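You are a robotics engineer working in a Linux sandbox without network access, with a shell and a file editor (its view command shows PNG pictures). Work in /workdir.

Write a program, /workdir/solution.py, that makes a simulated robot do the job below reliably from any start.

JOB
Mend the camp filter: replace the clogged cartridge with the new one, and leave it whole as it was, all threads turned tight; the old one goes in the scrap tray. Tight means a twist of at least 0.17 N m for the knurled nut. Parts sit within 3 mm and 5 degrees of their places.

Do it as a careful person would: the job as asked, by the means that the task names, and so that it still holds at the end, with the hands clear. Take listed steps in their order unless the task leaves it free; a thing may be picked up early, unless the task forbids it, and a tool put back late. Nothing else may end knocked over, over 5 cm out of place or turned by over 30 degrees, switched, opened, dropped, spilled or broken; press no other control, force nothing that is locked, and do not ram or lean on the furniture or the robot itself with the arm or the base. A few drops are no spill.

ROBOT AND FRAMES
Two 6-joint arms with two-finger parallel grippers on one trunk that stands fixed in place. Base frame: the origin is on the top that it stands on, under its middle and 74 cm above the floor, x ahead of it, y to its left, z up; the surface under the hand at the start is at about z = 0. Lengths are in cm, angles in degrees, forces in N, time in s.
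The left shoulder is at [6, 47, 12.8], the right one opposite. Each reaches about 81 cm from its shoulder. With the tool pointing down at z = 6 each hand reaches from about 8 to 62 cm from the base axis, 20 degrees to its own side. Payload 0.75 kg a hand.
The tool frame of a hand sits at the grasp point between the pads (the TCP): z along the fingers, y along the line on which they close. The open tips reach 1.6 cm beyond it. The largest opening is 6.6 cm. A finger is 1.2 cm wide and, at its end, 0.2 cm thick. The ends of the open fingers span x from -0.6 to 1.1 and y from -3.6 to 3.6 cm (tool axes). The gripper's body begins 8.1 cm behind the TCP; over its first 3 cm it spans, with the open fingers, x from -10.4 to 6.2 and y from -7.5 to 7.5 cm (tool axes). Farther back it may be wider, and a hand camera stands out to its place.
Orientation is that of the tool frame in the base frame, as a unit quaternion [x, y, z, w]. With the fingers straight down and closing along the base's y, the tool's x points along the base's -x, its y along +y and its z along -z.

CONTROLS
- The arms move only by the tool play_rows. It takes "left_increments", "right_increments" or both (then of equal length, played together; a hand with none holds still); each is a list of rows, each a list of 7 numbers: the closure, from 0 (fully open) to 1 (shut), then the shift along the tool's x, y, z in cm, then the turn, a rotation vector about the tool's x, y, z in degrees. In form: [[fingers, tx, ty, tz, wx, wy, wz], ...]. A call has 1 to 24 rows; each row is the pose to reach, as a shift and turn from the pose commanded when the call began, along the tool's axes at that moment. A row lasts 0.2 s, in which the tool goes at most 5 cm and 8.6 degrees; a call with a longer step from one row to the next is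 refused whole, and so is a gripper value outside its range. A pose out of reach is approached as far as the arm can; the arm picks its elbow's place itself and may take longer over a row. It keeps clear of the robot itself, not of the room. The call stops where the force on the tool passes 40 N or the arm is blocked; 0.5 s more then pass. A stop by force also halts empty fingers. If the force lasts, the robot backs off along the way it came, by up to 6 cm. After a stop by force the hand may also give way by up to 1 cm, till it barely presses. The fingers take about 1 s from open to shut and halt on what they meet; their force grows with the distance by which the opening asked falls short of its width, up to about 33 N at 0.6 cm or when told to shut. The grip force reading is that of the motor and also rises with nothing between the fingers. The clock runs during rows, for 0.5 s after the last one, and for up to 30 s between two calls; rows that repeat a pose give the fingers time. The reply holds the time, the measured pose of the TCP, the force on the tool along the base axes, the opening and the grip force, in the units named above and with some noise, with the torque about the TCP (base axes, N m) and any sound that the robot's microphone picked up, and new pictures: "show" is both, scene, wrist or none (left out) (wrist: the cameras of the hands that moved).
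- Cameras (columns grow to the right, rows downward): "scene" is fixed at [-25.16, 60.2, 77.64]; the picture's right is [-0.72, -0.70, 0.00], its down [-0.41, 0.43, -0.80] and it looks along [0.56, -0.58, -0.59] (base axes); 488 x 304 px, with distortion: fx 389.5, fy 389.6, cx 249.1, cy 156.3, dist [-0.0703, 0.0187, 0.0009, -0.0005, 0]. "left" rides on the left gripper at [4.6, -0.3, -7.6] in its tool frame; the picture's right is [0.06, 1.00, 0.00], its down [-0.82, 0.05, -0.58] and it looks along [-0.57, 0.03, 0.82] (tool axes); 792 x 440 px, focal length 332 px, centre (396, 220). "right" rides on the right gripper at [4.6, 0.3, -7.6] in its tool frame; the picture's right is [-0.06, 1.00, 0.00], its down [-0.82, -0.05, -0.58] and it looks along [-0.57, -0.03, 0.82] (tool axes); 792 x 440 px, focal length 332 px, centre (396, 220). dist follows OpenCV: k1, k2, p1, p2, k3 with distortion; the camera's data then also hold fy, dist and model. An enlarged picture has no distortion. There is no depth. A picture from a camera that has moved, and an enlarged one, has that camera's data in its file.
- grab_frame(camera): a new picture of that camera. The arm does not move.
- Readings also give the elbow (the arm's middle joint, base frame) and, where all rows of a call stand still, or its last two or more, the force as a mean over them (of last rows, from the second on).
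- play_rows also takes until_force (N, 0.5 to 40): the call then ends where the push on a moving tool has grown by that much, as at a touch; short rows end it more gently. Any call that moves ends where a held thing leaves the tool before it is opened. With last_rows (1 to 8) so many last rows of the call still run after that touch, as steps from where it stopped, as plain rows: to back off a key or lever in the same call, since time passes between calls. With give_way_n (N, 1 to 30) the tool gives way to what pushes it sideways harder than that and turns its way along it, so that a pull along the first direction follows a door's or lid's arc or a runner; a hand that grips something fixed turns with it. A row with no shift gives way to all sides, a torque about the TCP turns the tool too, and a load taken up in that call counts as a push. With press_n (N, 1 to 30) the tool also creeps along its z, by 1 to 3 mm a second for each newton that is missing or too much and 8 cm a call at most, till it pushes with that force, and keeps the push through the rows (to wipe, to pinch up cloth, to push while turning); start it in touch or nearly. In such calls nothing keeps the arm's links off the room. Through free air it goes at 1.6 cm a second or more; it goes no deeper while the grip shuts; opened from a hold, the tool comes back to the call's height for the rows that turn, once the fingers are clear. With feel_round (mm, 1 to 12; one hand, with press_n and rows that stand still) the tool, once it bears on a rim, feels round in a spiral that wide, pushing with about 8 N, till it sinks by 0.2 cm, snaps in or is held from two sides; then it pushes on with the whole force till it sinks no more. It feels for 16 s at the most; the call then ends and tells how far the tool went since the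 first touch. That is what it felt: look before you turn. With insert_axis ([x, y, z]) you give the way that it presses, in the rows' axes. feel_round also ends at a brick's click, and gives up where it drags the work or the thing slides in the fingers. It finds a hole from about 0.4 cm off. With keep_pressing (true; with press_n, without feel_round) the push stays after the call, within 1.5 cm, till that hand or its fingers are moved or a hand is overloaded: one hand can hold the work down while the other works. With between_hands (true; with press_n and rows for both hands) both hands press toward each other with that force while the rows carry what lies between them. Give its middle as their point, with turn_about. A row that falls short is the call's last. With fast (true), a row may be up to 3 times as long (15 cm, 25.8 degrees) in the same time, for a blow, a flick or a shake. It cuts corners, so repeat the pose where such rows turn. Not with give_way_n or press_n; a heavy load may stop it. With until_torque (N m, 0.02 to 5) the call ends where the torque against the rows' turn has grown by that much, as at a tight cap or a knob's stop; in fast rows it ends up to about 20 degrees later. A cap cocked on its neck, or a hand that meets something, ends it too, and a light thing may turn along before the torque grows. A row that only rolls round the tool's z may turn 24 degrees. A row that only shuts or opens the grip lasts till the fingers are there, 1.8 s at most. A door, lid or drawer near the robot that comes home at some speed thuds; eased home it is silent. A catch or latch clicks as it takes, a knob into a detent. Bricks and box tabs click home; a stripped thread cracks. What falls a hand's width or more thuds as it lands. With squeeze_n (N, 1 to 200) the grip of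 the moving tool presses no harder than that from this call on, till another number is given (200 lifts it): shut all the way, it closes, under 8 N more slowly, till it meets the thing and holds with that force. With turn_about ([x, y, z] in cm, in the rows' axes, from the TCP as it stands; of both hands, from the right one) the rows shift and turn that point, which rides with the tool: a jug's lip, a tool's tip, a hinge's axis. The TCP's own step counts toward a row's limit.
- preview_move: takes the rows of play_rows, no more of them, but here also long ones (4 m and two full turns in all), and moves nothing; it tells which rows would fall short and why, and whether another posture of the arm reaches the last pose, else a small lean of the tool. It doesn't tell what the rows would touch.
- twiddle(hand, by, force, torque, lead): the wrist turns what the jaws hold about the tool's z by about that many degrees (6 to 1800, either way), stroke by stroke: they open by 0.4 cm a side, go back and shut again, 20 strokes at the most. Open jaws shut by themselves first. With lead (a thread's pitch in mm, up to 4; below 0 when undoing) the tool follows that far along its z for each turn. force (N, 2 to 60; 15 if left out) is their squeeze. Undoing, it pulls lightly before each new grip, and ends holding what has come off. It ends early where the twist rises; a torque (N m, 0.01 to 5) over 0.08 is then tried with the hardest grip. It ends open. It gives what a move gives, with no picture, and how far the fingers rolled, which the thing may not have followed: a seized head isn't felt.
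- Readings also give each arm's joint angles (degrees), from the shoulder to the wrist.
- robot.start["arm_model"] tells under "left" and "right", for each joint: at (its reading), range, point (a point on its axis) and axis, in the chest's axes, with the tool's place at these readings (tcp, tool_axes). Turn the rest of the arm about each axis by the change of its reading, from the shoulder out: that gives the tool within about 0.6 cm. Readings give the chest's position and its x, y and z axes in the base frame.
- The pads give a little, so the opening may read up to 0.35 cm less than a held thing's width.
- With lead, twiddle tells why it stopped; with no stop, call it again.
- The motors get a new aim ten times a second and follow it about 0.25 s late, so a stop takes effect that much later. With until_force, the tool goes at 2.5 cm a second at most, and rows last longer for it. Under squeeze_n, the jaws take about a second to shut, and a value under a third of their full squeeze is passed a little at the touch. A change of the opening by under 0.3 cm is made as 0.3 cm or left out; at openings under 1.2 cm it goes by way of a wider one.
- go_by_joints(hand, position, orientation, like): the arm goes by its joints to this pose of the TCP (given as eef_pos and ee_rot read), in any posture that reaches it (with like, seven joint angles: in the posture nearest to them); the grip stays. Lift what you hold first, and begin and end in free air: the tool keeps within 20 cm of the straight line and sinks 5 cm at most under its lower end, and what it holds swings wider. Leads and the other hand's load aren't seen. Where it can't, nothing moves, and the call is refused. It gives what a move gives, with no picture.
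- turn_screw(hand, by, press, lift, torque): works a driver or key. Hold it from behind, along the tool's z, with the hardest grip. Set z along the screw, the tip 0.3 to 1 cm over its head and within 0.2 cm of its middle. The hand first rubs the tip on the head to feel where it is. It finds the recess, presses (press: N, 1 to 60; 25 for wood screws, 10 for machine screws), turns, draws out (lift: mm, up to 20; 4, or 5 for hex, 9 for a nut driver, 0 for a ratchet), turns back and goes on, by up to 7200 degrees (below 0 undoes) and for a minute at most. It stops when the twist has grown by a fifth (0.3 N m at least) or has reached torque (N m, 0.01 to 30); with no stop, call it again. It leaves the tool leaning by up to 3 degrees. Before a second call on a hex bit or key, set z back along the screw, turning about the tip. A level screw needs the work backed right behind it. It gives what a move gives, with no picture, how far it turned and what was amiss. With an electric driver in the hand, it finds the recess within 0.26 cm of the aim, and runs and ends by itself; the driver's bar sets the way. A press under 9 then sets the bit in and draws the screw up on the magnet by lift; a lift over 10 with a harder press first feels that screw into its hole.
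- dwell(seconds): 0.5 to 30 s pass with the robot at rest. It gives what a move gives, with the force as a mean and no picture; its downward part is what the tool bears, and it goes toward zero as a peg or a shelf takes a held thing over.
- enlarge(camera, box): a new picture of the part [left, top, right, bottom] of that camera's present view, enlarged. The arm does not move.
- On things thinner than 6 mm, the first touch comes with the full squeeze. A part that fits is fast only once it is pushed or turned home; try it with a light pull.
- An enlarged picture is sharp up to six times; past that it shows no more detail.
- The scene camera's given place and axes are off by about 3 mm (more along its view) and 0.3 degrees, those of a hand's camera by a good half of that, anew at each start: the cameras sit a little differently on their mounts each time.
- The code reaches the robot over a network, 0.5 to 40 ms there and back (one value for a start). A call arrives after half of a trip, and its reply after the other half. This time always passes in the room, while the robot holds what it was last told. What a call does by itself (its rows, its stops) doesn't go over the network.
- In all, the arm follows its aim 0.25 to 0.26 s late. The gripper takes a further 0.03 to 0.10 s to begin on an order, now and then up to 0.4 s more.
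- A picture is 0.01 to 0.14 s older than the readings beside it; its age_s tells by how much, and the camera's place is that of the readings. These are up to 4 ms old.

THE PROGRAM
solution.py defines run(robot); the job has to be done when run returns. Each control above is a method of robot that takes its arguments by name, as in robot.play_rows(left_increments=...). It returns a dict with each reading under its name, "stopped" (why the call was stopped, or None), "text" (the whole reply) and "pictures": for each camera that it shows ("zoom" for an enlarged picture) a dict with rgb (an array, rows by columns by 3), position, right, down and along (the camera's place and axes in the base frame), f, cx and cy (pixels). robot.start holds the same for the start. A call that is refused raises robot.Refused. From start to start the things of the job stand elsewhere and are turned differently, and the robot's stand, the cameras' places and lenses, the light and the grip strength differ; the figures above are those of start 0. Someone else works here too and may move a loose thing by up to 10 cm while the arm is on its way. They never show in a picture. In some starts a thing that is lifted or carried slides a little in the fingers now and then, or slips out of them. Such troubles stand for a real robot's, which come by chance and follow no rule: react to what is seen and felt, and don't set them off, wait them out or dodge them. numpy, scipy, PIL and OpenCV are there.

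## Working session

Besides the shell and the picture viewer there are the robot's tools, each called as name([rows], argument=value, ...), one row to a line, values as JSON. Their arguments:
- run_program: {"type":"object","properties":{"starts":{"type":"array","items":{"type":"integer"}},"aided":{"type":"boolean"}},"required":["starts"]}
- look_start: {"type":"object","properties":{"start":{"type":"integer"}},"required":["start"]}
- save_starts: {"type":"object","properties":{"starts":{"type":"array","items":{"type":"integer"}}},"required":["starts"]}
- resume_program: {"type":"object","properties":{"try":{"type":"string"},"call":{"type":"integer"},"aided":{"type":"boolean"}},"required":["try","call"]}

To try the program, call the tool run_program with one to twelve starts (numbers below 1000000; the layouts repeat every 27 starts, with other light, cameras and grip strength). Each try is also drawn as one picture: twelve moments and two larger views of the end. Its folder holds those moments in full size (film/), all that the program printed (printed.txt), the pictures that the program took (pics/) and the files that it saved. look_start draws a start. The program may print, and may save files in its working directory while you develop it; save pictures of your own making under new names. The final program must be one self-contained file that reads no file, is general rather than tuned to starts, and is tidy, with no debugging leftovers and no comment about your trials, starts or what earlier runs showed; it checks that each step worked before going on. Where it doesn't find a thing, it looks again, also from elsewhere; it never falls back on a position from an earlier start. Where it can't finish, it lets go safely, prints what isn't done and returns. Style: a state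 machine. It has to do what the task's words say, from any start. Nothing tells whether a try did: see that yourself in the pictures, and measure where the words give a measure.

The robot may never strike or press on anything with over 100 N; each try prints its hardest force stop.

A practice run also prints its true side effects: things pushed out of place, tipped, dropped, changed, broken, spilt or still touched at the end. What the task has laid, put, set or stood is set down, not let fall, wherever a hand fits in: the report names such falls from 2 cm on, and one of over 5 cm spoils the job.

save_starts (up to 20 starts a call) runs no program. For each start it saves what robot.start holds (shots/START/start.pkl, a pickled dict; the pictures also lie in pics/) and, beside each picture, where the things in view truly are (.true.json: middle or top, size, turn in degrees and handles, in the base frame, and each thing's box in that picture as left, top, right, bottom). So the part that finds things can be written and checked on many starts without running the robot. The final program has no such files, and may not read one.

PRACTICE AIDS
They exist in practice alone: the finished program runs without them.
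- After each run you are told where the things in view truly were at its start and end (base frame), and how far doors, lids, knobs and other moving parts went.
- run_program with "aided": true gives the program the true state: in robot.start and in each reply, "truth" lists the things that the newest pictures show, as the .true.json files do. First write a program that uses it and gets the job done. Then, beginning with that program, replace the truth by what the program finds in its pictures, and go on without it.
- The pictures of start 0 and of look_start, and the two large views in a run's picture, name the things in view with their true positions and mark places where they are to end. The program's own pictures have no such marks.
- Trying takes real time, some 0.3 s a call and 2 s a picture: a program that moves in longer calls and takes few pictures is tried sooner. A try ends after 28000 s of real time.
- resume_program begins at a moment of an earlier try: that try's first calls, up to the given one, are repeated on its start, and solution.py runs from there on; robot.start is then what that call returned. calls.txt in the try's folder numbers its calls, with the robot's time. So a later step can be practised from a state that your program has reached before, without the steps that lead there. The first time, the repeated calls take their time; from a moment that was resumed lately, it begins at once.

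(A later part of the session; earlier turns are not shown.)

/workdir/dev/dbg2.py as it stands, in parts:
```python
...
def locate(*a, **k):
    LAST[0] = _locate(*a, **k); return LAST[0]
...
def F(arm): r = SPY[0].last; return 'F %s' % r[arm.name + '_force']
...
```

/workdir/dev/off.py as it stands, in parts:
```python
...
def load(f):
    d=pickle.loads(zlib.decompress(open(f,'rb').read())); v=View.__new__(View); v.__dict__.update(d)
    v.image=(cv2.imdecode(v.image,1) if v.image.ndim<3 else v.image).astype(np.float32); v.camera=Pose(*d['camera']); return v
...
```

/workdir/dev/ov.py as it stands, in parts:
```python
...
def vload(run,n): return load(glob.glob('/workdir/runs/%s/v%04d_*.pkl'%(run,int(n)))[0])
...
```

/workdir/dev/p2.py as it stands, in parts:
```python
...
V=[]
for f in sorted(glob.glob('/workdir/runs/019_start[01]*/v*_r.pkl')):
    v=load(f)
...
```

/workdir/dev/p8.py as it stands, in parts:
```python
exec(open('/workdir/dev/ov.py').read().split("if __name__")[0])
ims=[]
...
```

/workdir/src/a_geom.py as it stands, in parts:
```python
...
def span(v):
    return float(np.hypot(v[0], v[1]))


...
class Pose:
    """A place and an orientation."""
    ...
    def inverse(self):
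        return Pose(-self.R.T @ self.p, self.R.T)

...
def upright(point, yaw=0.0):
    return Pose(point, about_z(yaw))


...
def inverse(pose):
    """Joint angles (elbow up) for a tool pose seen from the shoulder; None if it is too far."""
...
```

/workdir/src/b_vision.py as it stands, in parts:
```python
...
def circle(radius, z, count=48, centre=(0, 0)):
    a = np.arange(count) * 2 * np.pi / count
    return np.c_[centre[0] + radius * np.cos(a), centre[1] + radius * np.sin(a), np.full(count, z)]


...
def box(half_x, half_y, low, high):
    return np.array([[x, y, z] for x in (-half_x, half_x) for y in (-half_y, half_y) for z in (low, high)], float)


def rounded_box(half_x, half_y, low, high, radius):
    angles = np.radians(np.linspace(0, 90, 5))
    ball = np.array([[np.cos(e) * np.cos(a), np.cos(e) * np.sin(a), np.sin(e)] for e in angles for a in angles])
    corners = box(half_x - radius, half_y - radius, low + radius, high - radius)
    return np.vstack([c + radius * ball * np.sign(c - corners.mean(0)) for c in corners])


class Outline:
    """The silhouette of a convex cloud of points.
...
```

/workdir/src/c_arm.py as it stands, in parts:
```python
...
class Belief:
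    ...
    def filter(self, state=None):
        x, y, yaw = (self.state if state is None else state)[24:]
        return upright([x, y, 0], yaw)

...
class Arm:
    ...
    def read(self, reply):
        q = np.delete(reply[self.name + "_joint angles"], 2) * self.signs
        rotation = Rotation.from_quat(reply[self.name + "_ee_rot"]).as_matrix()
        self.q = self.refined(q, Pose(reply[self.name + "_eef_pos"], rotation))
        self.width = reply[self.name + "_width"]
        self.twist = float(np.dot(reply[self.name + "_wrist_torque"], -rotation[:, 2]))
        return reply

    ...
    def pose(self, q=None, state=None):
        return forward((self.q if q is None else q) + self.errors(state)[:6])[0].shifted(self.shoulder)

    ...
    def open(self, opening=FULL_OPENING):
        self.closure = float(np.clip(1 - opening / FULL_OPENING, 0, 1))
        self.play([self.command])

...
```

```bash
cd /workdir; cat src/d_room.py src/e_work.py
```

```text
# ---------------------------------------------------------------- free space over the table

CELLS = np.stack(np.meshgrid(np.arange(-10.0, 75), np.arange(-75.0, 75), [0.0], indexing="ij"), -1)[:, :, 0]
TALL = 26.9
TRUNK = circle(6.5, TALL)


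def footprint(cloud, margin=0):
    mask = np.zeros(CELLS.shape[:2], np.uint8)
    hull = cv2.convexHull(np.round((cloud - CELLS[0, 0])[:, 1::-1]).astype(np.int32))
    cv2.fillConvexPoly(mask, hull, 1)
    return cv2.dilate(mask, np.ones((2 * margin + 1,) * 2, np.uint8)) > 0


def chart(views, known):
    """Heights over the table, apart from the known things: 0 where it was seen bare, tall where something hid it."""
    bare = hidden = np.zeros(CELLS.shape[:2], bool)
    for view in views:
        pixels = view.project(CELLS)
        shown = view.shows(pixels, view.cover(known, 6)) & (view.depth(CELLS) > 5)
        shown &= np.linalg.norm(CELLS - view.camera.p, axis=-1) < 2 * view.camera.p[2]
        table = is_table(np.mean([view.colours(pixels + shift) for shift in 1.5 * circle(1, 0, 6)[:, :2]], 0))
        bare, hidden = bare | (shown & table), hidden | (shown & ~table)
    near_known = np.any([footprint(cloud, 3) for cloud in known], 0)
    block = np.ones((3, 3), np.uint8)
    bare = cv2.morphologyEx((bare | near_known).astype(np.uint8), cv2.MORPH_OPEN, block)
    bare = cv2.morphologyEx(bare, cv2.MORPH_CLOSE, block) > 0
    return np.where(bare, 0, np.where(hidden, TALL, 0.5))


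class Room:
    """Tells how far points are, sideways, from anything that stands as high as they."""

    def __init__(self, heights, things):
        for cloud in things + [TRUNK]:
            heights = np.maximum(heights, footprint(cloud) * min(cloud[:, 2].max(), TALL))
        self.gaps = np.array([cv2.distanceTransform((heights <= z).astype(np.uint8), cv2.DIST_L2, 5) for z in range(28)])

    def gap(self, points):
        index = np.round(np.atleast_2d(points) - CELLS[0, 0] - 1.5 * UP).astype(int)
        x, y, z = np.clip(index, 0, [CELLS.shape[0] - 1, CELLS.shape[1] - 1, 27]).T
        return min(float(self.gaps[z, x, y].min()), 50) - 0.5

    def approach(self, arm, kind, point, yaws=None, leans=None):
        """The best way to hold a thing that stands at a point: (free space round the hand, yaw, lean)."""
        bearing, cloud = arm.bearing(point), hand_cloud(kind.opening)
        best, best_score = (-np.inf, bearing, kind.lean), -np.inf
        for lean in leans or [kind.lean]:
            for yaw in yaws or bearing + np.array([0, 20, -20, 40, -40, 65, -65, 90, -90]):
                hand = upright(point, yaw) @ kind.grasp(lean)
                if arm.joints(hand.raised(3)) is not None and arm.joints(hand) is not None:
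                    gap = min(self.gap(hand(cloud)), 3.5)
                    score = gap - 0.01 * abs(wrap(yaw - bearing)) - 0.02 * lean
                    if score > best_score:
                        best, best_score = (gap, yaw, lean), score
                    if gap == 3.5:
                        break
        return best


# ---------------------------------------------------------------- seeing and handling the things

FILTER, TABLE = "filter", "table"
STANDING = np.array([0.8, 0.8, 0.15, 0.05, 0.05, 6])
STROKE, PITCH, THREAD = 300, 0.1, 0.6
HOVER = 0.35
NUDGES = np.vstack([np.zeros((2, 3)), circle(0.16, 0, 4), circle(0.26, 0, 6)])


class Part:
    """A thing of the job. It is on the filter, on the table or in an arm's hand, and has its local pose there.

    seat: its place on the filter; gates: how high over that it meets what it has to go over.
    """

    def __init__(self, name, kind, seat=(0, 0, 0), gates=(), on=FILTER):
        self.name, self.kind, self.seat, self.gates = name, kind, np.array(seat, float), gates
        self.on, self.local = on, Pose(seat) if on == FILTER else None


class Bench:
    """The two arms, the things, and what can be done with them."""

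    def __init__(self, robot):
        self.belief = Belief()
        self.arm, self.helper = Arm(robot, "right", self.belief), Arm(robot, "left", self.belief)
        self.old = Part("clogged cartridge", CARTRIDGE, (0, 0, 3.8), [1.4])
        self.new = Part("new cartridge", CARTRIDGE, (0, 0, 3.8), [1.4], on=TABLE)
        self.tray = Part("scrap tray", TRAY, on=TABLE)
        self.yoke = Part("yoke", YOKE, (0, 0, 17), [1.7])
        self.stack = [Part("seal ring", RING, (0, 0, 10.8), [1.6]), Part("carbon block", TOPPED_BLOCK, (0, 0, 11.6), [0.8]),
                      Part("dome", DOME, (0, 0, 3), [12, 0.8]), self.yoke]
        self.nuts = [Part("near nut", NUT, (-ROD_OFFSET, 0, 18), [0.75]), Part("far nut", NUT, (ROD_OFFSET, 0, 18), [0.75])]
        self.parts = [self.tray, self.old, self.new] + self.stack + self.nuts
        self.heights = np.zeros(CELLS.shape[:2])

    # where things are

    def frame(self, on):
        return self.belief.filter() if on == FILTER else Pose() if on == TABLE else on.pose()

    def pose(self, part):
        return self.frame(part.on) @ part.local

    def note(self, part, on, pose):
        part.on, part.local = on, self.frame(on).inverse() @ pose

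    def cloud(self, part):
        return self.pose(part)(part.kind.body)

    def others(self, *but):
        return [part for part in self.parts if part not in but and part.local is not None]

    def held(self, arm):
        return next((part for part in self.parts if part.on is arm), None)

    def hang(self, arm):
        """How far the hand and its load reach under the TCP."""
        part = self.held(arm)
        return max(arm.pose().p[2] - self.cloud(part)[:, 2].min(), FINGERTIP) if part else FINGERTIP

    def clouds(self, *but):
        """All that stands on the table."""
        loose = [self.cloud(part) for part in self.others(*but) if part.on == TABLE]
        return loose + [self.belief.filter()(cloud) for cloud in (BASE.body, FRAME)]

    def room(self, *but, extra=()):
        return Room(self.heights, self.clouds(*but) + list(extra))

    # looking

    def in_front(self, view, part):
        def depth(thing):
            return view.depth(self.pose(thing)(thing.kind.patch[1] * UP))
        return [self.cloud(other) for other in self.others(part) if depth(other) < depth(part) - 0.5]

    def sees_filter(self, arm, view, search=14):
        nuts = [nut for nut in self.nuts if nut.on == FILTER]
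        edges = BASE.edges + ROD_EDGES + [NUT_HOLE.shifted(nut.local.p) for nut in nuts]
        blockers = [self.cloud(part) for part in self.others(self.tray)]
        return arm.learn_from_filter(view, edges, blockers, search)

    def look_at_filter(self, arm):
        view = arm.look()
        if self.sees_filter(arm, view) is False:
            self.belief.filter_moved(1.5, 6)
            if not self.sees_filter(arm, view, search=60):
                raise Trouble("the filter is not where it was")
        return view

    def sees(self, view, part, spread=STANDING, search=16):
        """Refine a thing's pose from a picture, if it is there."""
        spread = np.multiply(spread, [1, 1, 1, 1, 1, 0.01 if part.kind.is_round else 1])
        rims = [self.belief.filter()(rim) for rim in BASE_RIMS if part.kind.patch[0] is is_blue]
        sight = locate(view, part.kind.edges, self.pose(part), spread, self.in_front(view, part) + rims, search)
        if sight.sure:
            self.note(part, part.on, sight.pose)
        return sight.sure

    def spot(self, views, part):
        """Search these pictures for a thing that stands somewhere on the table."""
        kind, sights = part.kind, []
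        colour, z, area = kind.patch
        for view in views:
            blockers = self.clouds(part)
            for guess, size, _ in view.patches(colour, z, blockers):
                if 0.45 * area < size < 2.2 * area:
                    spread = [1, 1, 0.15, 0.05, 0.05, 0.05 if kind.is_round else 8]
                    sights.append(locate(view, kind.edges, guess, spread, search=14))
        sights = [sight for sight in sights if sight.sure and sight.share > 0.6]
        if sights:
            self.note(part, TABLE, max(sights, key=lambda sight: sight.share * sight.matched ** 0.25).pose)
        return bool(sights)

    def lookouts(self, arm, point=None):
        """Poses from which to look for a thing: first those round the point, then all over the arm's side."""
        if point is not None:
            bearing, distance = arm.bearing(point), arm.distance(point)
            for aside, back in ((0, 5), (0, 15), (15, 10), (-15, 10)):
                near = np.clip(distance - back, 22, 46)
                yield arm.out(bearing + aside, near, 24, np.clip(2 * (distance - back - near), -10, 30))
        inward = -np.sign(arm.shoulder[1])
        for bearing, lean in ((0, -8), (0, 20), (35, 20), (35, -8), (68, -8), (68, 24)):
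            yield arm.out(inward * bearing, 23 + 0.2 * lean, 30, lean)

    def find(self, arm, part):
        """Look for a thing on the table, from one place after the other."""
        point = None if part.local is None else self.pose(part).p
        for lookout in self.lookouts(arm, point):
            arm.travel(lookout, self.hang(arm))
            view = arm.look()
            if part.local is not None and self.sees(view, part) or self.spot([view], part):
                return
        raise Trouble(f"the {part.name} is nowhere to be seen")

    def inspect(self, arm, part, view):
        """Measure how a part lies in the fingers."""
        before = part.local
        if not self.sees(view, part, [0.4, 0.4, 0.4, 3, 3, 3]):
            raise Trouble(f"the {part.name} is not seen in the hand")
        if angle_between(before.axis, part.local.axis) < np.clip(20 / part.kind.height, 1.5, 4):
            part.local = before
            self.sees(view, part, [0.4, 0.4, 0.4, 0.03, 0.03, 3])

    # taking and putting

    def work_yaw(self, part):
        """The hand's yaw on the filter: along the yoke for that, else such that it stays clear of the rods."""
        pose = self.belief.filter()
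        aside = 35 * np.sign(wrap(self.arm.bearing(pose.p) - pose.yaw))
        return pose.yaw + aside * part.kind.is_round

    def close_on(self, arm, part, yaw, lean=None):
        """Come down on a part, looking on the way, and shut the fingers on it."""
        kind = part.kind

        def grasp():
            pose = self.pose(part)
            return upright(pose.p, yaw if kind.is_round else yaw + wrap(pose.yaw - yaw, 180)) @ kind.grasp(lean)

        arm.open(kind.opening)
        arm.travel(grasp().raised(kind.clear + 0.5))
        for first in (True, False):
            view = self.look_at_filter(arm) if part.on == FILTER else arm.look()
            if not self.sees(view, part):
                raise Trouble(f"the {part.name} is not under the hand")
            if first and kind.opening < kind.width + 1:
                arm.settle(grasp().raised(kind.clear), FINGERTIP * UP)
            arm.move(grasp(), speed=0.6)
        arm.settle(grasp(), within=0.15)
        arm.shut(kind.squeeze)
        if not -0.5 < arm.width - kind.width < 0.25:
            raise Trouble(f"the fingers did not close well on the {part.name}")
        return grasp() @ kind.grasp(lean).inverse()

    def take(self, arm, part, leans=None):
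        """Pick a part up from the filter or the table."""
        if part.on == FILTER:
            yaw, lean, guided = self.work_yaw(part), None, part.gates[0] + 0.5
        else:
            self.find(arm, part)
            pose, guided = self.pose(part), 1.0
            yaws = None if part.kind.is_round else [pose.yaw, pose.yaw + 180]
            gap, yaw, lean = self.room(part).approach(arm, part.kind, pose.p, yaws, leans)
            if gap < 0:
                raise Trouble(f"there is no room for the hand at the {part.name}")
        was_on_filter = part.on == FILTER
        self.note(part, arm, self.close_on(arm, part, yaw, lean))
        arm.move(arm.pose().raised(guided), speed=0.3 + 0.05 * guided)
        if was_on_filter:
            self.belief.filter_moved(0.05, 0.2)
        self.inspect(arm, part, arm.look())
        arm.rise(self.hang(arm))

    def touch_down(self, arm):
        """Lower the hand till its load bears on something."""
        if arm.sinks(2.5):
            raise Trouble("nothing was felt under the load")

    def let_go(self, arm, part, on):
        pose = self.pose(part)
        arm.open(part.kind.opening)
        self.note(part, on, upright(pose.p, pose.yaw))
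        arm.move(arm.pose().raised(part.kind.clear + 0.3), speed=0.6)

    def set_down(self, arm, part, point, yaw):
        """Stand a held part on the table or in the tray, and see that it stays there."""
        def goal():
            return upright(point, yaw) @ part.local.inverse()

        arm.travel(goal().raised(3.5), self.hang(arm))
        self.inspect(arm, part, arm.look())
        arm.move(goal().raised(0.3), speed=0.8)
        self.touch_down(arm)
        self.let_go(arm, part, TABLE)
        part.local.p[2] = point[2]
        if not self.sees(arm.look(), part):
            raise Trouble(f"the {part.name} did not stay where it was put")

    def free_spot(self, arm, part, extra=()):
        """A place to put a part down, roomy and not far from the filter: (point, yaw)."""
        room, kind, middle = self.room(part, extra=extra), part.kind, self.belief.filter().p
        spots = [flat(arm.out(bearing, distance, 0).p) for bearing in range(-80, 81, 4) for distance in range(26, 45, 2)]

        def merit(point):
            outline = upright(point, arm.bearing(point))(kind.body) * [1, 1, 0]
            return min(room.gap(outline), 7 + 0.4 * kind.height) - 0.06 * span(point - middle)

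        for point in sorted(spots, key=merit, reverse=True)[:60]:
            yaws = None if kind.is_round else [arm.bearing(point)]
            gap, yaw, _ = room.approach(arm, kind, point, yaws)
            if gap > 2.5 and room.gap(np.linspace(point, middle, 12) + 23 * UP) > 5:
                return point, yaw
        raise Trouble(f"there is no room to put the {part.name} down")

    def park(self, arm, part, extra=()):
        self.set_down(arm, part, *self.free_spot(arm, part, extra))

    def seat(self, part, yaw):
        """Where a part is to sit; the small ones go on the spigot of the one below, wherever that has settled."""
        point = part.seat.copy()
        if part in self.stack[:-2]:
            below = self.stack[1] if part.kind is STRAINER else self.new
            point[:2] = np.clip(below.local.p[:2], -0.15, 0.15)
        return upright(self.belief.filter()(point), yaw if part.kind.is_round else self.belief.filter().yaw)

    def line_up(self, part, yaw, gate, nudge):
        """Hold a part just over what it has to go on to, so that a dip of the arm takes it there."""
        arm = self.arm

        def goal():
            return self.seat(part, yaw).shifted(gate * UP + nudge) @ part.local.inverse()

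        arm.move(goal().raised(HOVER + 0.3), speed=1)
        self.inspect(arm, part, self.look_at_filter(arm))
        arm.follow([arm.reach(goal()) - arm.dip(HOVER)])
        arm.settle(goal(), part.local.p, arm.dip(HOVER), within=0.05)

    def hold_over(self, part, yaw):
        arm = self.arm
        arm.rise(self.hang(arm))
        self.inspect(arm, part, arm.look())
        arm.travel(self.seat(part, yaw).raised(part.gates[0] + 2) @ part.local.inverse(), self.hang(arm))
        self.inspect(arm, part, self.look_at_filter(arm))

    def fit(self, part):
        """Put a held part in its place on the filter."""
        arm, yaw = self.arm, self.work_yaw(part)
        self.hold_over(part, yaw)
        for gate in part.gates:
            for nudge in NUDGES:
                self.line_up(part, yaw, gate, nudge)
                if arm.sinks(self.pose(part).p[2] - part.seat[2] - gate + 0.4):
                    break
                arm.nod(-HOVER - 0.3)
                self.belief.filter_moved(0.05, 0.2)
            else:
                raise Trouble(f"the {part.name} would not go on")
        left = self.pose(part).p[2] - part.seat[2]
        if left > 0.4:
            arm.move(arm.pose().raised(0.2 - left), speed=0.4)
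        self.touch_down(arm)
        self.belief.filter_moved(0.05, 0.2)
        self.inspect(arm, part, self.look_at_filter(arm))
        if not self.sits(part):
            raise Trouble(f"the {part.name} did not go all the way down")
        self.let_go(arm, part, FILTER)
        if not self.sees(self.look_at_filter(arm), part) or not self.sits(part):
            raise Trouble(f"the {part.name} does not sit right")

    def sits(self, part):
        pose = self.belief.filter().inverse() @ self.pose(part)
        return span(pose.p - part.seat) < 0.45 and abs(pose.p[2] - part.seat[2]) < 0.5

    # the nuts

    def nut_grasp(self, nut, roll):
        point = self.pose(nut).p
        return upright(point, self.arm.bearing(point) - roll) @ NUT.grasp()

    def come_to_nut(self, nut, roll):
        arm = self.arm
        arm.open(NUT.opening)
        arm.travel(self.nut_grasp(nut, 0).raised(2.2))
        self.look_at_filter(arm)
        arm.move(self.nut_grasp(nut, 0), speed=0.6)
        for angle in (0, -roll, -roll / 2.5, roll / 2.5):
            arm.roll(angle - arm.q[5])
            self.look_at_filter(arm)

    def grip_nut(self, nut, roll, squeeze):
        """Roll the open hand, centre it on the nut and shut it."""
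        arm = self.arm
        arm.roll(roll - arm.q[5])
        self.look_at_filter(arm)
        goal = self.nut_grasp(nut, roll)
        arm.settle(goal)
        arm.shut(squeeze)
        if not -0.5 < arm.width - NUT.width < 0.25:
            raise Trouble(f"the fingers did not close well on the {nut.name}")

    def turn_nut(self, nut, by, speed=22):
        before = self.arm.q[5]
        stopped = self.arm.roll(by, speed)
        rise = nut.local.p[2] - nut.seat[2] - PITCH * (self.arm.q[5] - before) / 360
        nut.local.p[2] = nut.seat[2] + np.clip(rise, 0, THREAD)
        if stopped:
            raise Trouble(f"turning the {nut.name} was stopped: {stopped}")

    def release_nut(self):
        self.arm.relax()
        self.arm.open(NUT.opening)
        self.belief.filter_moved(0.08, 0.4)

    def comes_off(self):
        """A light pull on the nut in the fingers."""
        return self.arm.nod(-0.5) < -0.22

    def unscrew(self, nut):
        arm = self.arm
        self.come_to_nut(nut, STROKE / 2)
        for _ in range(14):
            at_end = nut.local.p[2] > nut.seat[2] + THREAD - 0.03
            self.grip_nut(nut, STROKE / 2, NUT.squeeze)
            self.turn_nut(nut, -STROKE)
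            if at_end and self.comes_off():
                nut.on, nut.local = arm, NUT.grasp().inverse()
                arm.move(arm.pose().raised(1), speed=0.4)
                arm.rise(self.hang(arm))
                self.belief.filter_moved(0.08, 0.4)
                return self.inspect(arm, nut, arm.look())
            self.release_nut()
        raise Trouble(f"the {nut.name} does not come off")

    def start_nut(self, nut):
        """Set a held nut on its rod and turn it till the thread holds."""
        arm = self.arm
        yaw = arm.bearing(self.seat(nut, 0).p) + STROKE / 2
        self.hold_over(nut, yaw)
        for nudge in NUDGES:
            self.line_up(nut, yaw, nut.gates[0], 0.7 * nudge)
            arm.nod(HOVER + 0.4)
            if arm.roll(STROKE + 15):
                raise Trouble(f"turning the {nut.name} was stopped")
            self.belief.filter_moved(0.08, 0.4)
            arm.relax()
            if not self.comes_off():
                nut.on, nut.local = FILTER, Pose(nut.seat + (THREAD - 0.06) * UP)
                return self.release_nut()
            arm.nod(-0.6)
            arm.roll(-STROKE - 15)
        raise Trouble(f"the {nut.name} does not take the thread")

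    def tighten(self, nut, twist):
        """Turn a nut on, in ever smaller steps, till the wrist feels this twist."""
        arm = self.arm
        for _ in range(14):
            far = nut.local.p[2] - nut.seat[2] > 1.8 * PITCH
            self.grip_nut(nut, -STROKE / 2, NUT.squeeze if far else 200)
            reached = False
            while not reached and arm.q[5] < STROKE / 2 - 10:
                self.turn_nut(nut, STROKE if far else 20 if arm.twist < 0.13 else 5)
                reached = arm.twist >= twist
            self.release_nut()
            if reached:
                nut.local = Pose(nut.seat)
                return
        raise Trouble(f"the {nut.name} does not get tight")
```

```bash
cd /workdir; cat src/f_job.py dev/dbg2.py dev/mk.sh dev/lg.sh dev/ov.py dev/off.py
```

```text
# ---------------------------------------------------------------- the job, as a state machine

WORKING_REACH = 50.5
SNUG, TIGHT = 0.13, 0.32
HELPER_LEANS = [0, 15, 30, 42]


class Job(Bench):
    """Each state does one step and returns the next state."""

    def __init__(self, robot):
        super().__init__(robot)
        self.home = None
        self.done = set()

    def survey(self):
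        """Find the filter, calibrate both arms on it, and chart the table."""
        arms, views = (self.helper, self.arm), {}
        for arm in arms:
            arm.take_command()
            arm.open()
            arm.rest()
        for arm in arms:
            arm.gain, views[arm] = 1.0, []
            for lookout in self.lookouts(arm):
                arm.travel(lookout)
                views[arm].append(arm.look())
            arm.gain = table_gain([view.image for view in views[arm]])
            for view in views[arm]:
                view.image *= arm.gain
            arm.learn_from_fingers(views[arm][-1])
            views[arm] += self.calibrate(arm, views[arm])
            arm.rest()
        for arm in arms:
            for view in views[arm]:
                view.camera = arm.camera(view.q)
        views = views[self.arm] + views[self.helper]
        for part in (self.tray, self.new):
            if not self.spot(views, part):
                raise Trouble(f"the {part.name} is nowhere to be seen")
        self.heights = chart(views, self.clouds())
        self.helper, self.arm = sorted(arms, key=lambda arm: arm.distance(self.pose(self.tray).p))
        pose = self.belief.filter()
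        bearing = self.arm.bearing(pose.p)
        self.home = upright(pose.p, bearing + wrap(pose.yaw - bearing, 180))
        self.belief.filter_moved(0, 0, to=self.home)
        return self.make_room

    def base_patch(self, views):
        colour, z, area = BASE.patch
        patches = [patch for view in views for patch in view.patches(colour, z) if 0.35 * area < patch[1] < 1.6 * area]
        if not patches:
            raise Trouble("the filter is nowhere to be seen")
        return min(patches, key=lambda patch: abs(patch[1] - area))[0]

    def calibrate(self, arm, overview):
        """Look at the filter from several sides."""
        point = self.base_patch(overview).p if self.home is None else self.belief.filter().p
        bearing, distance, views, fixes = arm.bearing(point), arm.distance(point), [], 0
        for back, z, aside, lean in ((15, 29, 0, 0), (11, 25, 35, 8), (11, 25, -35, 8), (20, 23, 0, 20)):
            lookout = arm.out(bearing, min(distance - back, 47), z)
            lean += 1.5 * max(distance - back - 47, 0)
            arm.travel(Pose(lookout.p, pointing_down(bearing + aside, lean)))
            views.append(arm.look())
            arm.learn_from_fingers(views[-1])
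            if self.home is None:
                self.home = self.base_patch(views)
                self.belief.filter_moved(3, 6, to=self.home)
            fixes += bool(self.sees_filter(arm, views[-1], search=60 if fixes < 2 else 20))
        if fixes < 3:
            self.home = None
            raise Trouble("the filter could not be measured")
        return views

    def work_place(self):
        """The nearest place along the filter's length at which the upright hand reaches both nuts."""
        for shift in np.arange(0, 25, 0.5):
            place = self.home @ Pose([-shift, 0, 0])
            if self.arm.distance(place([ROD_OFFSET, 0, 0])) <= WORKING_REACH:
                return place
        raise Trouble("the filter cannot be brought within reach")

    def make_room(self):
        """Move the new cartridge aside if it stands where the filter has to go."""
        arm, new = self.arm, self.new
        ends, clouds = (self.home, self.work_place()), [BASE.body, FRAME]
        if span(ends[1].p - ends[0].p) >= 1:
            clouds.append(PULLING.shifted([-4, 0, 0])(hand_cloud(FULL_OPENING)))
        track = [np.vstack([end(cloud) for end in ends]) for cloud in clouds]
        room, point = self.room(new, extra=track), self.pose(new).p
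        if new.on is arm or room.gap(point) < 6.5 or room.approach(arm, CARTRIDGE, point)[0] < 2.5:
            if new.on is not arm:
                self.take(arm, new)
            self.park(arm, new, track)
        return self.draw_near

    def slide(self, place):
        """Move the filter along its length, low down so that it does not tip.

        It is drawn by its hose barb, or pushed with both fingertips.
        """
        arm = self.arm
        for _ in range(4):
            way = self.belief.filter().inverse()(place.p)[0]
            if abs(way) < 1:
                return
            hold = PULLING if way < 0 else PUSHING
            self.view_filter()
            arm.open(3.5 if way < 0 else FULL_OPENING)
            arm.travel(self.belief.filter() @ hold.shifted([-4, 0, 5]))
            self.look_at_filter(arm)
            arm.move(self.belief.filter() @ hold.shifted([-1.5, 0, 0.5]), speed=1)
            self.look_at_filter(arm)
            arm.move(self.belief.filter() @ hold, speed=0.4)
            if way < 0:
                arm.settle(self.belief.filter() @ hold)
                arm.shut(BARB.squeeze)
                if abs(arm.width - BARB.width) > 0.5:
                    raise Trouble("the fingers did not close well on the filter's barb")
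            arm.move(place @ hold.shifted([0.5 * np.sign(way), 0, 0]), speed=0.6)
            self.belief.filter_moved(0.5 + 0.05 * abs(way), 1 + 0.4 * abs(way), to=arm.pose() @ hold.inverse())
            arm.relax()
            arm.open(3.5 if way < 0 else FULL_OPENING)
            arm.move(place @ hold.shifted([-4, 0, 2]), speed=1)
            self.view_filter()
        raise Trouble("the filter does not slide to where it should")

    def view_filter(self):
        point = self.belief.filter().p
        self.arm.travel(self.arm.out(self.arm.bearing(point), min(self.arm.distance(point) - 16, 47), 26, 5))
        return self.look_at_filter(self.arm)

    def draw_near(self):
        self.slide(self.work_place())
        return self.take_apart

    def take_apart(self):
        """Take off the topmost part and park it."""
        part = next((part for part in self.nuts + self.stack[::-1] if part.on != TABLE), None)
        if part is None:
            return self.take_out_old
        if part.on == FILTER:
            self.unscrew(part) if part in self.nuts else self.take(self.arm, part)
        self.park(self.arm, part)
        return self.take_apart

    def tray_leans(self, room):
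        point = flat(self.pose(self.tray).p) + TRAY_FLOOR * UP
        return [lean for lean in HELPER_LEANS if room.approach(self.helper, CARTRIDGE, point, leans=[lean])[0] > 0]

    def relay_spot(self):
        """A place on the table that both arms reach: (point, yaw of the working hand)."""
        room, options = self.room(self.old, self.tray), []
        leans = self.tray_leans(room)
        for point in CELLS[::2, ::2].reshape(-1, 3):
            if leans and self.arm.distance(point) < 57 and self.helper.distance(point) < 68 and room.gap(point) > 4.5:
                gap, yaw, _ = room.approach(self.arm, CARTRIDGE, point)
                other_gap, _, lean = room.approach(self.helper, CARTRIDGE, point, leans=leans) if gap > 1 else (0, 0, 0)
                if other_gap > 1:
                    reach = max(self.arm.distance(point), self.helper.distance(point), 50)
                    options.append((gap + other_gap + 0.4 * min(room.gap(point), 8) - 0.04 * lean - 0.1 * reach, point, yaw))
        if not options:
            raise Trouble("there is no place where both arms reach")
        return max(options, key=lambda option: option[0])[1:]

    def take_out_old(self):
        """Stand the clogged cartridge where the other arm can get it."""
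        if self.old.on == FILTER:
            self.take(self.arm, self.old)
        if self.old.on is self.arm:
            self.set_down(self.arm, self.old, *self.relay_spot())
        self.arm.rest()
        return self.scrap_old

    def scrap_old(self):
        helper, old = self.helper, self.old
        if old.on is not helper:
            self.find(helper, self.tray)
            self.take(helper, old, self.tray_leans(self.room(old, self.tray)))
        self.find(helper, self.tray)
        point = flat(self.pose(self.tray).p) + TRAY_FLOOR * UP
        lean = angle_between(old.local.axis, -UP)
        self.set_down(helper, old, point, self.room(old, self.tray).approach(helper, CARTRIDGE, point, leans=[lean])[1])
        self.done.add("scrapped")
        helper.rest()
        return self.put_together

    def put_together(self):
        """Put the next part on."""
        part = next((part for part in [self.new] + self.stack if part.on != FILTER or not self.sits(part)), None)
        if part is None:
            return self.start_nuts
        if part.on is not self.arm:
            self.take(self.arm, part)
        self.fit(part)
        return self.put_together

    def start_nuts(self):
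        """Put the next nut on and run it down."""
        nut = next((nut for nut in self.nuts if nut not in self.done), None)
        if nut is None:
            return self.tighten_nuts
        if nut.on == TABLE:
            self.take(self.arm, nut)
        if nut.on == FILTER:
            self.come_to_nut(nut, -STROKE / 2)
        else:
            self.start_nut(nut)
        self.tighten(nut, SNUG)
        self.done.add(nut)
        return self.start_nuts

    def tighten_nuts(self):
        for nut in self.nuts[::-1] + self.nuts[1:]:
            self.come_to_nut(nut, -STROKE / 2)
            self.tighten(nut, TIGHT)
        self.done.add("tight")
        return self.put_back

    def put_back(self):
        self.slide(self.home)
        self.arm.rest()
        return None

    def run(self, state=None):
        state = state or self.survey
        while state:
            state = self.step(state)

    def step(self, state):
        return state()


def run(robot):
    Job(robot).run()


# ======== development only
import pickle, time, zlib, os, traceback, functools, json
np.set_printoptions(precision=2, suppress=True, linewidth=250)
_LOG = open('log.txt', 'w')
NAMES = {'dome': 'filter dome', 'yoke': 'yoke bar', 'strainer': 'strainer disc', 'near nut': 'knurled nut', 'far nut': 'knurled nut'}
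class Spy:
    def __init__(s, robot):
        s._r = robot; s.start = robot.start; s.Refused = robot.Refused; s.n = 0; s.clock = 0; s.truth = {}; s.last = robot.start; s.pics = 0
        s.note(robot.start)
    def note(s, r):
        s.clock = r.get('clock', s.clock)
        if 'right_force' in r: s.last = r
        if 'truth' in r:
            T = {}
            for x in r['truth']: T.setdefault(x['name'], []).append(x)
            s.truth = T
    def __getattr__(s, name):
        def call(**kw):
            try: r = getattr(s._r, name)(**kw)
            except s.Refused as e:
                log('  REFUSED', name, e); raise
            s.n += 1; s.note(r)
            extra = [l for l in r.get('text', '').split('\n') if l and not l.startswith(('left_', 'right_', 'clock', 'chest', 'left joints', 'right joints')) and 'times; it has' not in l and l != 'taken']
            if extra or r.get('stopped'): log('  ROBOT:', name, r.get('stopped'), extra)
            return r
        return call
SPY = [None]; DEPTH = [0]; JOB = [None]
def log(*a):
    print('[%d %.0fs]' % (SPY[0].n, SPY[0].clock) + ' ' * DEPTH[0], *a, file=_LOG); _LOG.flush()
def true_of(part):
    T = SPY[0].truth.get(NAMES.get(part.name, part.name), [])
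    if not T or part.local is None: return ''
    P = JOB[0].pose(part); mid = P(UP * part.kind.height / 2)
    t = min(T, key=lambda x: np.linalg.norm(np.array(x['centre']) - mid))
    s = 'true %s tilt %s err %s' % (t['centre'], t['tilt'], mid - t['centre'])
    if not part.kind.is_round: s += ' yaw err %.1f' % wrap(P.yaw - t['yaw'], 180)
    return s
def true_filter():
    T = SPY[0].truth.get('filter base'); F = JOB[0].belief.filter()
    return 'F %s %.1f' % (F.p[:2], F.yaw) + (' err %s %.1f tilt %s' % (F.p[:2] - T[0]['centre'][:2], wrap(F.yaw - T[0]['yaw'], 180), T[0]['tilt']) if T else '')
def keep(view, tag, **more):
    d = dict(view.__dict__); d['image'] = cv2.imencode('.jpg', np.clip(d['image'], 0, 255).astype(np.uint8), [1, 95])[1]; d['camera'] = (view.camera.p, view.camera.R); d.update(more)
    open('v%04d_%s.pkl' % (view.n, tag.replace(' ', '_')), 'wb').write(zlib.compress(pickle.dumps(d), 1))
def short(a):
    if isinstance(a, Part): return a.name
    if isinstance(a, Arm): return a.name[0]
    if isinstance(a, Pose): return 'P%s' % a.p
    if isinstance(a, (View, list)): return ''
    if isinstance(a, float): return '%.2f' % a
    return str(a)
def hook(cls, name, before=None, after=None):
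    f = getattr(cls, name)
    @functools.wraps(f)
    def g(self, *a, **k):
        if before: log(name, *[short(x) for x in a]); DEPTH[0] += 1
        try: r = f(self, *a, **k)
        finally:
            if before: DEPTH[0] -= 1
        if after: after(self, r, *a, **k)
        return r
    setattr(cls, name, g)
for n in 'take set_down fit unscrew start_nut tighten find slide line_up close_on calibrate'.split(): hook(Job, n, before=True)
_locate = locate; LAST = [None]
def locate(*a, **k):
    LAST[0] = _locate(*a, **k); return LAST[0]
def ms(): return '%d/%.2f' % (LAST[0].matched, LAST[0].share)
def _look(arm, view):
    view.n = SPY[0].n; view.truth = SPY[0].truth; view.hand = (arm.pose().p, arm.pose().R); view.arm = arm.name; view.width = arm.width
    view.parts = {p.name: (str(getattr(p.on, 'name', p.on)), JOB[0].pose(p).p, JOB[0].pose(p).R) for p in JOB[0].parts if p.local is not None}
    view.filter = JOB[0].belief.state[24:].copy()
    if KEEP: keep(view, arm.name[0])
hook(Arm, 'look', after=_look)
hook(Job, 'sees_filter', after=lambda j, r, arm, view, **k: log('filter', arm.name[0], r, ms(), true_filter(), arm.errors()))
hook(Job, 'sees', after=lambda j, r, view, part, *a, **k: log('sees', part.name, r, ms(), part.local.p, 'tilt', LAST[0].pose.axis[:2] * 57.3, true_of(part)))
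hook(Job, 'spot', after=lambda j, r, views, part: log('spot', part.name, r, part.local and part.local.p, true_of(part)))
def F(arm): r = SPY[0].last; return 'F %s' % r[arm.name + '_force']
hook(Arm, 'nod', after=lambda a, r, d: log('nod %.2f -> %.2f' % (d, r), 'z %.2f' % a.pose().p[2], F(a)))
hook(Arm, 'shut', after=lambda a, r, s: log('shut', a.width, SPY[0].last[a.name + '_finger_force'], F(a)))
hook(Arm, 'roll', after=lambda a, r, by, *x, **k: a.closure == 1 and log('roll %.0f' % by, 'q6 %.1f lag %.1f twist %.2f' % (a.q[5], a.command[5] - a.q[5], a.twist), a.width, F(a)))
hook(Arm, 'settle', after=lambda a, r, goal, point=(0, 0, 0), after=0, **k: log('settled', a.pose(a.q + after)(point) - goal(point), goal.to(a.pose(a.q + after))[3:]))
KEEP = True
KINDS = dict(NUT=NUT, YOKE=YOKE, DOME=DOME, STRAINER=STRAINER, BLOCK=BLOCK, TOPPED_BLOCK=TOPPED_BLOCK, RING=RING, CARTRIDGE=CARTRIDGE, TRAY=TRAY)
def dump(job, state):
    class P(pickle.Pickler):
        def persistent_id(s, o):
            if o is SPY[0]: return ('robot', 0)
            if isinstance(o, Kind): return ('kind', next(k for k, v in KINDS.items() if v is o))
            if isinstance(o, type) and o.__name__ in ('Arm', 'Belief', 'Part', 'Pose'): return ('class', o.__name__)
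    with open('s%04d_%s.pk' % (SPY[0].n, state.__name__), 'wb') as f: P(f).dump((job.__dict__, state.__name__, SPY[0].n))
def undump(path):
    class U(pickle.Unpickler):
        def persistent_load(s, i): return SPY[0] if i[0] == 'robot' else KINDS[i[1]] if i[0] == 'kind' else globals()[i[1]]
    d, name, n = U(open(path, 'rb')).load(); job = Job.__new__(Job); job.__dict__.update(d); SPY[0].n = n
    return job, getattr(job, name)
_step = Job.step
def step(job, state):
    dump(job, state); log('== STATE', state.__name__, time.strftime('%H:%M:%S'))
    if state.__name__ == STOP_AT: return None
    return _step(job, state)
Job.step = step
RESUME = None; STOP_AT = None
def run(robot):
    SPY[0] = Spy(robot)
    try:
        if RESUME:
            job, state = undump('/workdir/runs/' + RESUME); JOB[0] = job
            job.run(state)
        else:
            JOB[0] = Job(SPY[0]); JOB[0].run()
    except Exception:
        log(traceback.format_exc()); print(traceback.format_exc().split('\n')[-2])
    print('calls', SPY[0].n, 'clock', SPY[0].clock)
#!/bin/sh
# usage: mk.sh final | mk.sh "python lines"
cd /workdir; cat src/a_geom.py src/b_vision.py src/b2_models.py src/c_arm.py src/d_room.py src/e_work.py src/f_job.py > solution.py
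if [ "$1" != final ]; then cat dev/dbg2.py >> solution.py; printf "%b\n" "$1" >> solution.py; fi
python3 -m py_compile solution.py && python3 -c "import os;os.chdir('/tmp');exec(open('/workdir/solution.py').read())"
#!/bin/sh
# usage: lg.sh rundir [from] [to]
d=$(ls -d /workdir/runs/$1* | tail -1)
sed 's/ tilt 0 \[.*//; s/ tilt \[ *-\?0\.0\?[0-9]\? \+-\?0\.0\?[0-9]\? *\]//' $d/log.txt | sed -n "${2:-1},${3:-\$}p" | cut -c1-175
exec(open('/workdir/dev/off.py').read())
# usage: ov.py cols size run:call:part ...   (draws the stored pose refitted)
K={'new cartridge':CARTRIDGE,'clogged cartridge':CARTRIDGE,'near nut':NUT,'far nut':NUT,'yoke':YOKE,'dome':DOME,'strainer':STRAINER,'carbon block':BLOCK,'seal ring':RING,'scrap tray':TRAY}
def vload(run,n): return load(glob.glob('/workdir/runs/%s/v%04d_*.pkl'%(run,int(n)))[0])
if __name__=='__main__':
  ims=[]; size=int(sys.argv[2])
  for a in sys.argv[3:]:
    run,n,part=a.split(':'); v=vload(run,n)
    if part=='F':
        F=upright([*v.filter[:2],0],v.filter[2]); bl=[Pose(p,R)(K[k].body) for k,(on,p,R) in v.parts.items() if K[k] not in (NUT,TRAY)]
        im=draw(v,BASE.edges+ROD_EDGES,F,None,bl); im=cv2.resize(im,None,fx=size/792,fy=size/792,interpolation=cv2.INTER_AREA)
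    elif part=='-': im=cv2.resize(np.clip(v.image,0,255).astype(np.uint8),None,fx=size/396,fy=size/396,interpolation=cv2.INTER_AREA)
    else:
        k=next(k for k in K if part in k); on,p,R=v.parts[k]; P=Pose(p,R)
        s=locate(v,K[k].edges,P,[.5,.5,.5,3,3,3],search=16); print(a,P.to(s.pose),s.matched,round(s.share,2))
        im=crop(draw(v,K[k].edges,s.pose,s),v,s.pose(K[k].body),size=size)
    cv2.putText(im,a,(4,14),0,.45,(255,0,255),1); ims.append(im)
  sheet(ims,int(sys.argv[1]))
import pickle,zlib,glob,sys,os
import numpy as np
for f in ['/workdir/src/a_geom.py','/workdir/src/b_vision.py','/workdir/src/b2_models.py','/workdir/src/c_arm.py','/workdir/src/d_room.py','/workdir/src/e_work.py','/workdir/src/f_job.py']: exec(open(f).read())
np.set_printoptions(precision=2, suppress=True, linewidth=220)
from PIL import Image
def load(f):
    d=pickle.loads(zlib.decompress(open(f,'rb').read())); v=View.__new__(View); v.__dict__.update(d)
    v.image=(cv2.imdecode(v.image,1) if v.image.ndim<3 else v.image).astype(np.float32); v.camera=Pose(*d['camera']); return v
def sheet(ims,cols,out='/workdir/pics/m.png'):
    h=max(i.shape[0] for i in ims); w=max(i.shape[1] for i in ims); rows=(len(ims)+cols-1)//cols
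    W=np.zeros((h*rows,w*cols,3),np.uint8)
    for k,i in enumerate(ims): W[k//cols*h:k//cols*h+i.shape[0],k%cols*w:k%cols*w+i.shape[1]]=i
    Image.fromarray(W).save(out)
def ortho(v,origin,ex,ey,xr,yr,px=25,gamma=1.0,grid=1):
    xs=np.arange(xr[0],xr[1],1/px); ys=np.arange(yr[1],yr[0],-1/px)
    P=origin+xs[None,:,None]*ex+ys[:,None,None]*ey
    im=np.nan_to_num(v.colours(v.project(P))); im=(255*(im/255)**gamma).astype(np.uint8).copy()
    ov=im.copy()
    for x in np.arange(np.ceil(xr[0]),xr[1],grid):
        c=int(round((x-xr[0])*px)); cv2.line(ov,(c,0),(c,len(ys)),(255,0,0) if x%5==0 else (255,255,0),1)
    for y in np.arange(np.ceil(yr[0]),yr[1],grid):
        c=int(round((yr[1]-y)*px)); cv2.line(ov,(0,c),(len(xs),c),(255,0,0) if y%5==0 else (255,255,0),1)
    return cv2.addWeighted(im,.7,ov,.3,0)
def draw(v,edges,pose,s=None,blockers=()):
    im=np.clip(v.image,0,255).astype(np.uint8).copy(); k=2
    im=cv2.resize(im,None,fx=k,fy=k,interpolation=cv2.INTER_CUBIC)
    for e,P,px,n in traced(v,edges,pose,v.cover(blockers)):
        for p in px: cv2.circle(im,tuple(np.round((p+.5)*k-.5).astype(int)),0,(255,255,0),-1)
    if s is not None:
        for p in s.pixels: cv2.circle(im,tuple(np.round((p+.5)*k-.5).astype(int)),1,(255,0,255),-1)
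    return im
def crop(im,v,P,m=25,size=420):
    px=v.project(P)*2; lo=np.maximum(px.min(0)-m,0).astype(int); hi=np.minimum(px.max(0)+m,im.shape[1::-1]).astype(int)
    c=im[lo[1]:hi[1],lo[0]:hi[0]]; s=size/max(c.shape[:2]); return cv2.resize(c,None,fx=s,fy=s,interpolation=cv2.INTER_AREA)
KINDS = dict(NUT=NUT, YOKE=YOKE, DOME=DOME, STRAINER=STRAINER, BLOCK=BLOCK, TOPPED_BLOCK=TOPPED_BLOCK, RING=RING, CARTRIDGE=CARTRIDGE, TRAY=TRAY)
def undump(path):
    class U(pickle.Unpickler):
        def persistent_load(s, i): return None if i[0] == 'robot' else KINDS[i[1]] if i[0] == 'kind' else globals()[i[1]]
    d, name, n = U(open(path, 'rb')).load(); job = Job.__new__(Job); job.__dict__.update(d); return job
def chart_image(j,k=5,hands=()):
    H=j.heights; im=np.zeros(H.shape+(3,),np.uint8); im[H==0]=(200,190,160); im[H==.5]=(90,90,90); im[H>1]=(255,255,255)
    im=cv2.resize(im,None,fx=k,fy=k,interpolation=cv2.INTER_NEAREST)
    def poly(c,col): cv2.polylines(im,[cv2.convexHull(np.round(((c-CELLS[0,0])[:,1::-1]+.5)*k).astype(np.int32))],True,col,1)
    for c in j.clouds(): poly(c,(0,0,255))
    for c in hands: poly(c,(255,0,0))
    return np.ascontiguousarray(im[::-1,::-1])
```

```bash
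cd /workdir; ls runs | tail -12; grep -n "yoke" runs/02[3-6]*/log.txt | grep sees | cut -c1-200 | tail -40
```

```text
018_start4
019_start0
019_start14
019_start20
019_start4
020_start4
021_start4
022_start4
023_start4
024_start0
025_start0
026_start0
runs/026_start0/log.txt:47:[645 827s]   sees yoke True 115/0.99 [ 35.97 -47.05   0.  ] tilt [-0.02  0.  ] true [35.3, -46.8, 0.5] tilt 0 err [ 0.67 -0.25  0.  ] yaw err -0.6
runs/026_start0/log.txt:49:[649 832s]   sees yoke True 197/0.96 [ 35.98 -47.04  -0.05] tilt [-0.03 -0.  ] true [35.3, -46.8, 0.5] tilt 0 err [ 0.68 -0.24 -0.05] yaw err -0.5
runs/026_start0/log.txt:50:[651 834s]   sees yoke True 192/0.83 [ 36.04 -47.02  -0.14] tilt [-0.04  0.  ] true [35.3, -46.8, 0.5] tilt 0 err [ 0.74 -0.22 -0.14] yaw err -0.6
runs/026_start0/log.txt:54:[656 838s]  sees yoke True 195/0.98 [ 0.59 -0.02  1.69] tilt [-1.93  0.24] true [35.3, -46.9, 1.5] tilt 0 err [ 0.39 -0.21 -0.04] yaw err -0.4
runs/026_start0/log.txt:55:[656 838s]  sees yoke True 162/0.81 [ 0.19 -0.02  1.77] tilt [0.29 0.02] true [35.3, -46.9, 1.5] tilt 0 err [ 0.8  -0.22 -0.12] yaw err -0.5
runs/026_start0/log.txt:57:[658 841s]  sees yoke True 158/0.80 [ 0.19 -0.01  1.57] tilt [0.45 0.06] true [35.2, -46.9, 21.7] tilt 0 err [ 0.82 -0.24  0.09] yaw err -0.5
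runs/026_start0/log.txt:58:[658 841s]  sees yoke True 158/0.79 [ 0.19 -0.01  1.56] tilt [ 0.12 -0.02] true [35.2, -46.9, 21.7] tilt 0 err [ 0.82 -0.24  0.1 ] yaw err -0.5
runs/026_start0/log.txt:60:[661 845s]  sees yoke True 187/0.95 [ 0.58 -0.01  1.61] tilt [-0.05 -1.16] true [22.0, -10.3, 21.2] tilt 0 err [ 0.98 -0.44  0.06] yaw err -0.5
runs/026_start0/log.txt:61:[661 845s]  sees yoke True 187/0.95 [ 0.41 -0.    1.6 ] tilt [0.01 0.34] true [22.0, -10.3, 21.2] tilt 0 err [ 0.98 -0.25  0.07] yaw err -0.6
runs/026_start0/log.txt:64:[663 846s]   sees yoke True 179/0.91 [ 0.57 -0.    1.6 ] tilt [ 0.26 -1.34] true [22.0, -10.1, 19.8] tilt 0 err [ 0.96 -0.38  0.11] yaw err -1.3
runs/026_start0/log.txt:65:[663 846s]   sees yoke True 183/0.93 [ 0.4  -0.    1.59] tilt [0.18 0.05] true [22.0, -10.1, 19.8] tilt 0 err [ 0.97 -0.19  0.12] yaw err -1.4
runs/026_start0/log.txt:72:[676 864s]  sees yoke True 183/0.93 [ 0.53 -0.01  1.6 ] tilt [-0.1  -0.92] true [22.1, -10.0, 18.5] tilt 0 err [ 1.04 -0.36  0.05] yaw err -1.3
runs/026_start0/log.txt:73:[676 864s]  sees yoke True 184/0.93 [ 0.4  -0.    1.58] tilt [0.15 0.14] true [22.1, -10.0, 18.5] tilt 0 err [ 1.04 -0.23  0.06] yaw err -1.3
```

```bash
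cd /workdir; cat > dev/t6.py <<'E'
exec(open('/workdir/dev/ov.py').read().split("if __name__")[0])
hole=lambda r,test: Outline(circle(r,1,centre=(5.2,0)),test,step=1.5)
models={'old':[Outline(box(6.56,1.26,1,1),greyer)],'new':[Outline(box(6.6,1.29,1,1),greyer)],'rb':[Outline(rounded_box(6.6,1.3,0,1,0.06),greyer)]}
for run,ns in (('026_start0',(649,651,656,658,661,663,676)),):
  for n in ns:
    v=vload(run,n); on,p,R=v.parts['yoke']; P=Pose(p,R); H=Pose(*v.hand)
    out=[]
    for k,e in models.items():
        s=locate(v,e,P,[.5,.5,.5,.03,.03,3],search=10); out.append('%s %s %d/%.2f'%(k,(H.inverse()@s.pose).p if on!='table' else s.pose.p,s.matched,s.share))
    print(n,on,' | '.join(out))
import re
for run in sorted(glob.glob('runs/02[0-5]*')+glob.glob('runs/019*')):
  for f in sorted(glob.glob(run+'/v*_r.pkl')):
    v=load(f)
    if not hasattr(v,'parts') or 'yoke' not in v.parts: continue
    on,p,R=v.parts['yoke']; H=Pose(*v.hand); F=upright([*v.filter[:2],0],v.filter[2])
    if on=='filter' and v.parts['near nut'][0]=='table' and v.parts['far nut'][0]=='table' and span(H.p-F.p)<1.5 and H.p[2]<24:
        out=[]
        for k,e in models.items():
            s=locate(v,e,F@Pose([0,0,17]),[.5,.5,.5,.03,.03,3],search=10); out.append('%s %s %d/%.2f'%(k,(F.inverse()@s.pose).p,s.matched,s.share))
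        print(f,'%.1f'%H.p[2],' | '.join(out))
E
python3 dev/t6.py
```

```text
649 table old [ 35.99 -47.04  -0.06] 192/0.94 | new [ 36.2  -47.05  -0.31] 192/0.94 | rb [ 36.26 -47.06  -0.33] 193/0.95
651 table old [ 36.05 -47.02  -0.15] 191/0.82 | new [ 36.27 -47.04  -0.35] 188/0.81 | rb [ 36.32 -47.04  -0.36] 190/0.82
656 right old [ 0.19 -0.02  1.78] 151/0.76 | new [-0.02 -0.03  1.97] 152/0.77 | rb [-0.07 -0.04  1.97] 156/0.78
658 right old [ 0.19 -0.01  1.56] 128/0.64 | new [ 0.19 -0.02  1.76] 126/0.64 | rb [ 0.19 -0.02  1.76] 123/0.63
661 right old [ 0.38 -0.    1.62] 179/0.91 | new [ 0.16 -0.01  1.81] 179/0.91 | rb [ 0.11 -0.02  1.81] 178/0.91
663 right old [ 0.37 -0.01  1.61] 170/0.87 | new [ 0.16 -0.01  1.8 ] 167/0.85 | rb [ 0.12 -0.02  1.8 ] 173/0.88
676 right old [ 0.37 -0.    1.6 ] 172/0.87 | new [ 0.16 -0.01  1.79] 169/0.86 | rb [ 0.11 -0.02  1.8 ] 176/0.89
runs/019_start0/v0266_r.pkl 20.6 old [-0.29  0.08 17.15] 171/0.80 | new [-0.09  0.07 16.93] 170/0.80 | rb [-0.03  0.07 16.92] 168/0.79
runs/019_start0/v0268_r.pkl 19.0 old [-0.24  0.11 17.05] 187/0.78 | new [-0.02  0.1  16.85] 190/0.79 | rb [ 0.02  0.1  16.85] 189/0.79
runs/019_start14/v0266_r.pkl 20.7 old [-0.07  0.02 16.99] 152/0.72 | new [ 0.14  0.02 16.76] 151/0.72 | rb [ 0.21  0.02 16.73] 145/0.69
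runs/019_start14/v0268_r.pkl 19.0 old [-0.23  0.08 17.07] 171/0.73 | new [-0.01  0.08 16.87] 170/0.72 | rb [ 0.03  0.08 16.86] 168/0.72
```

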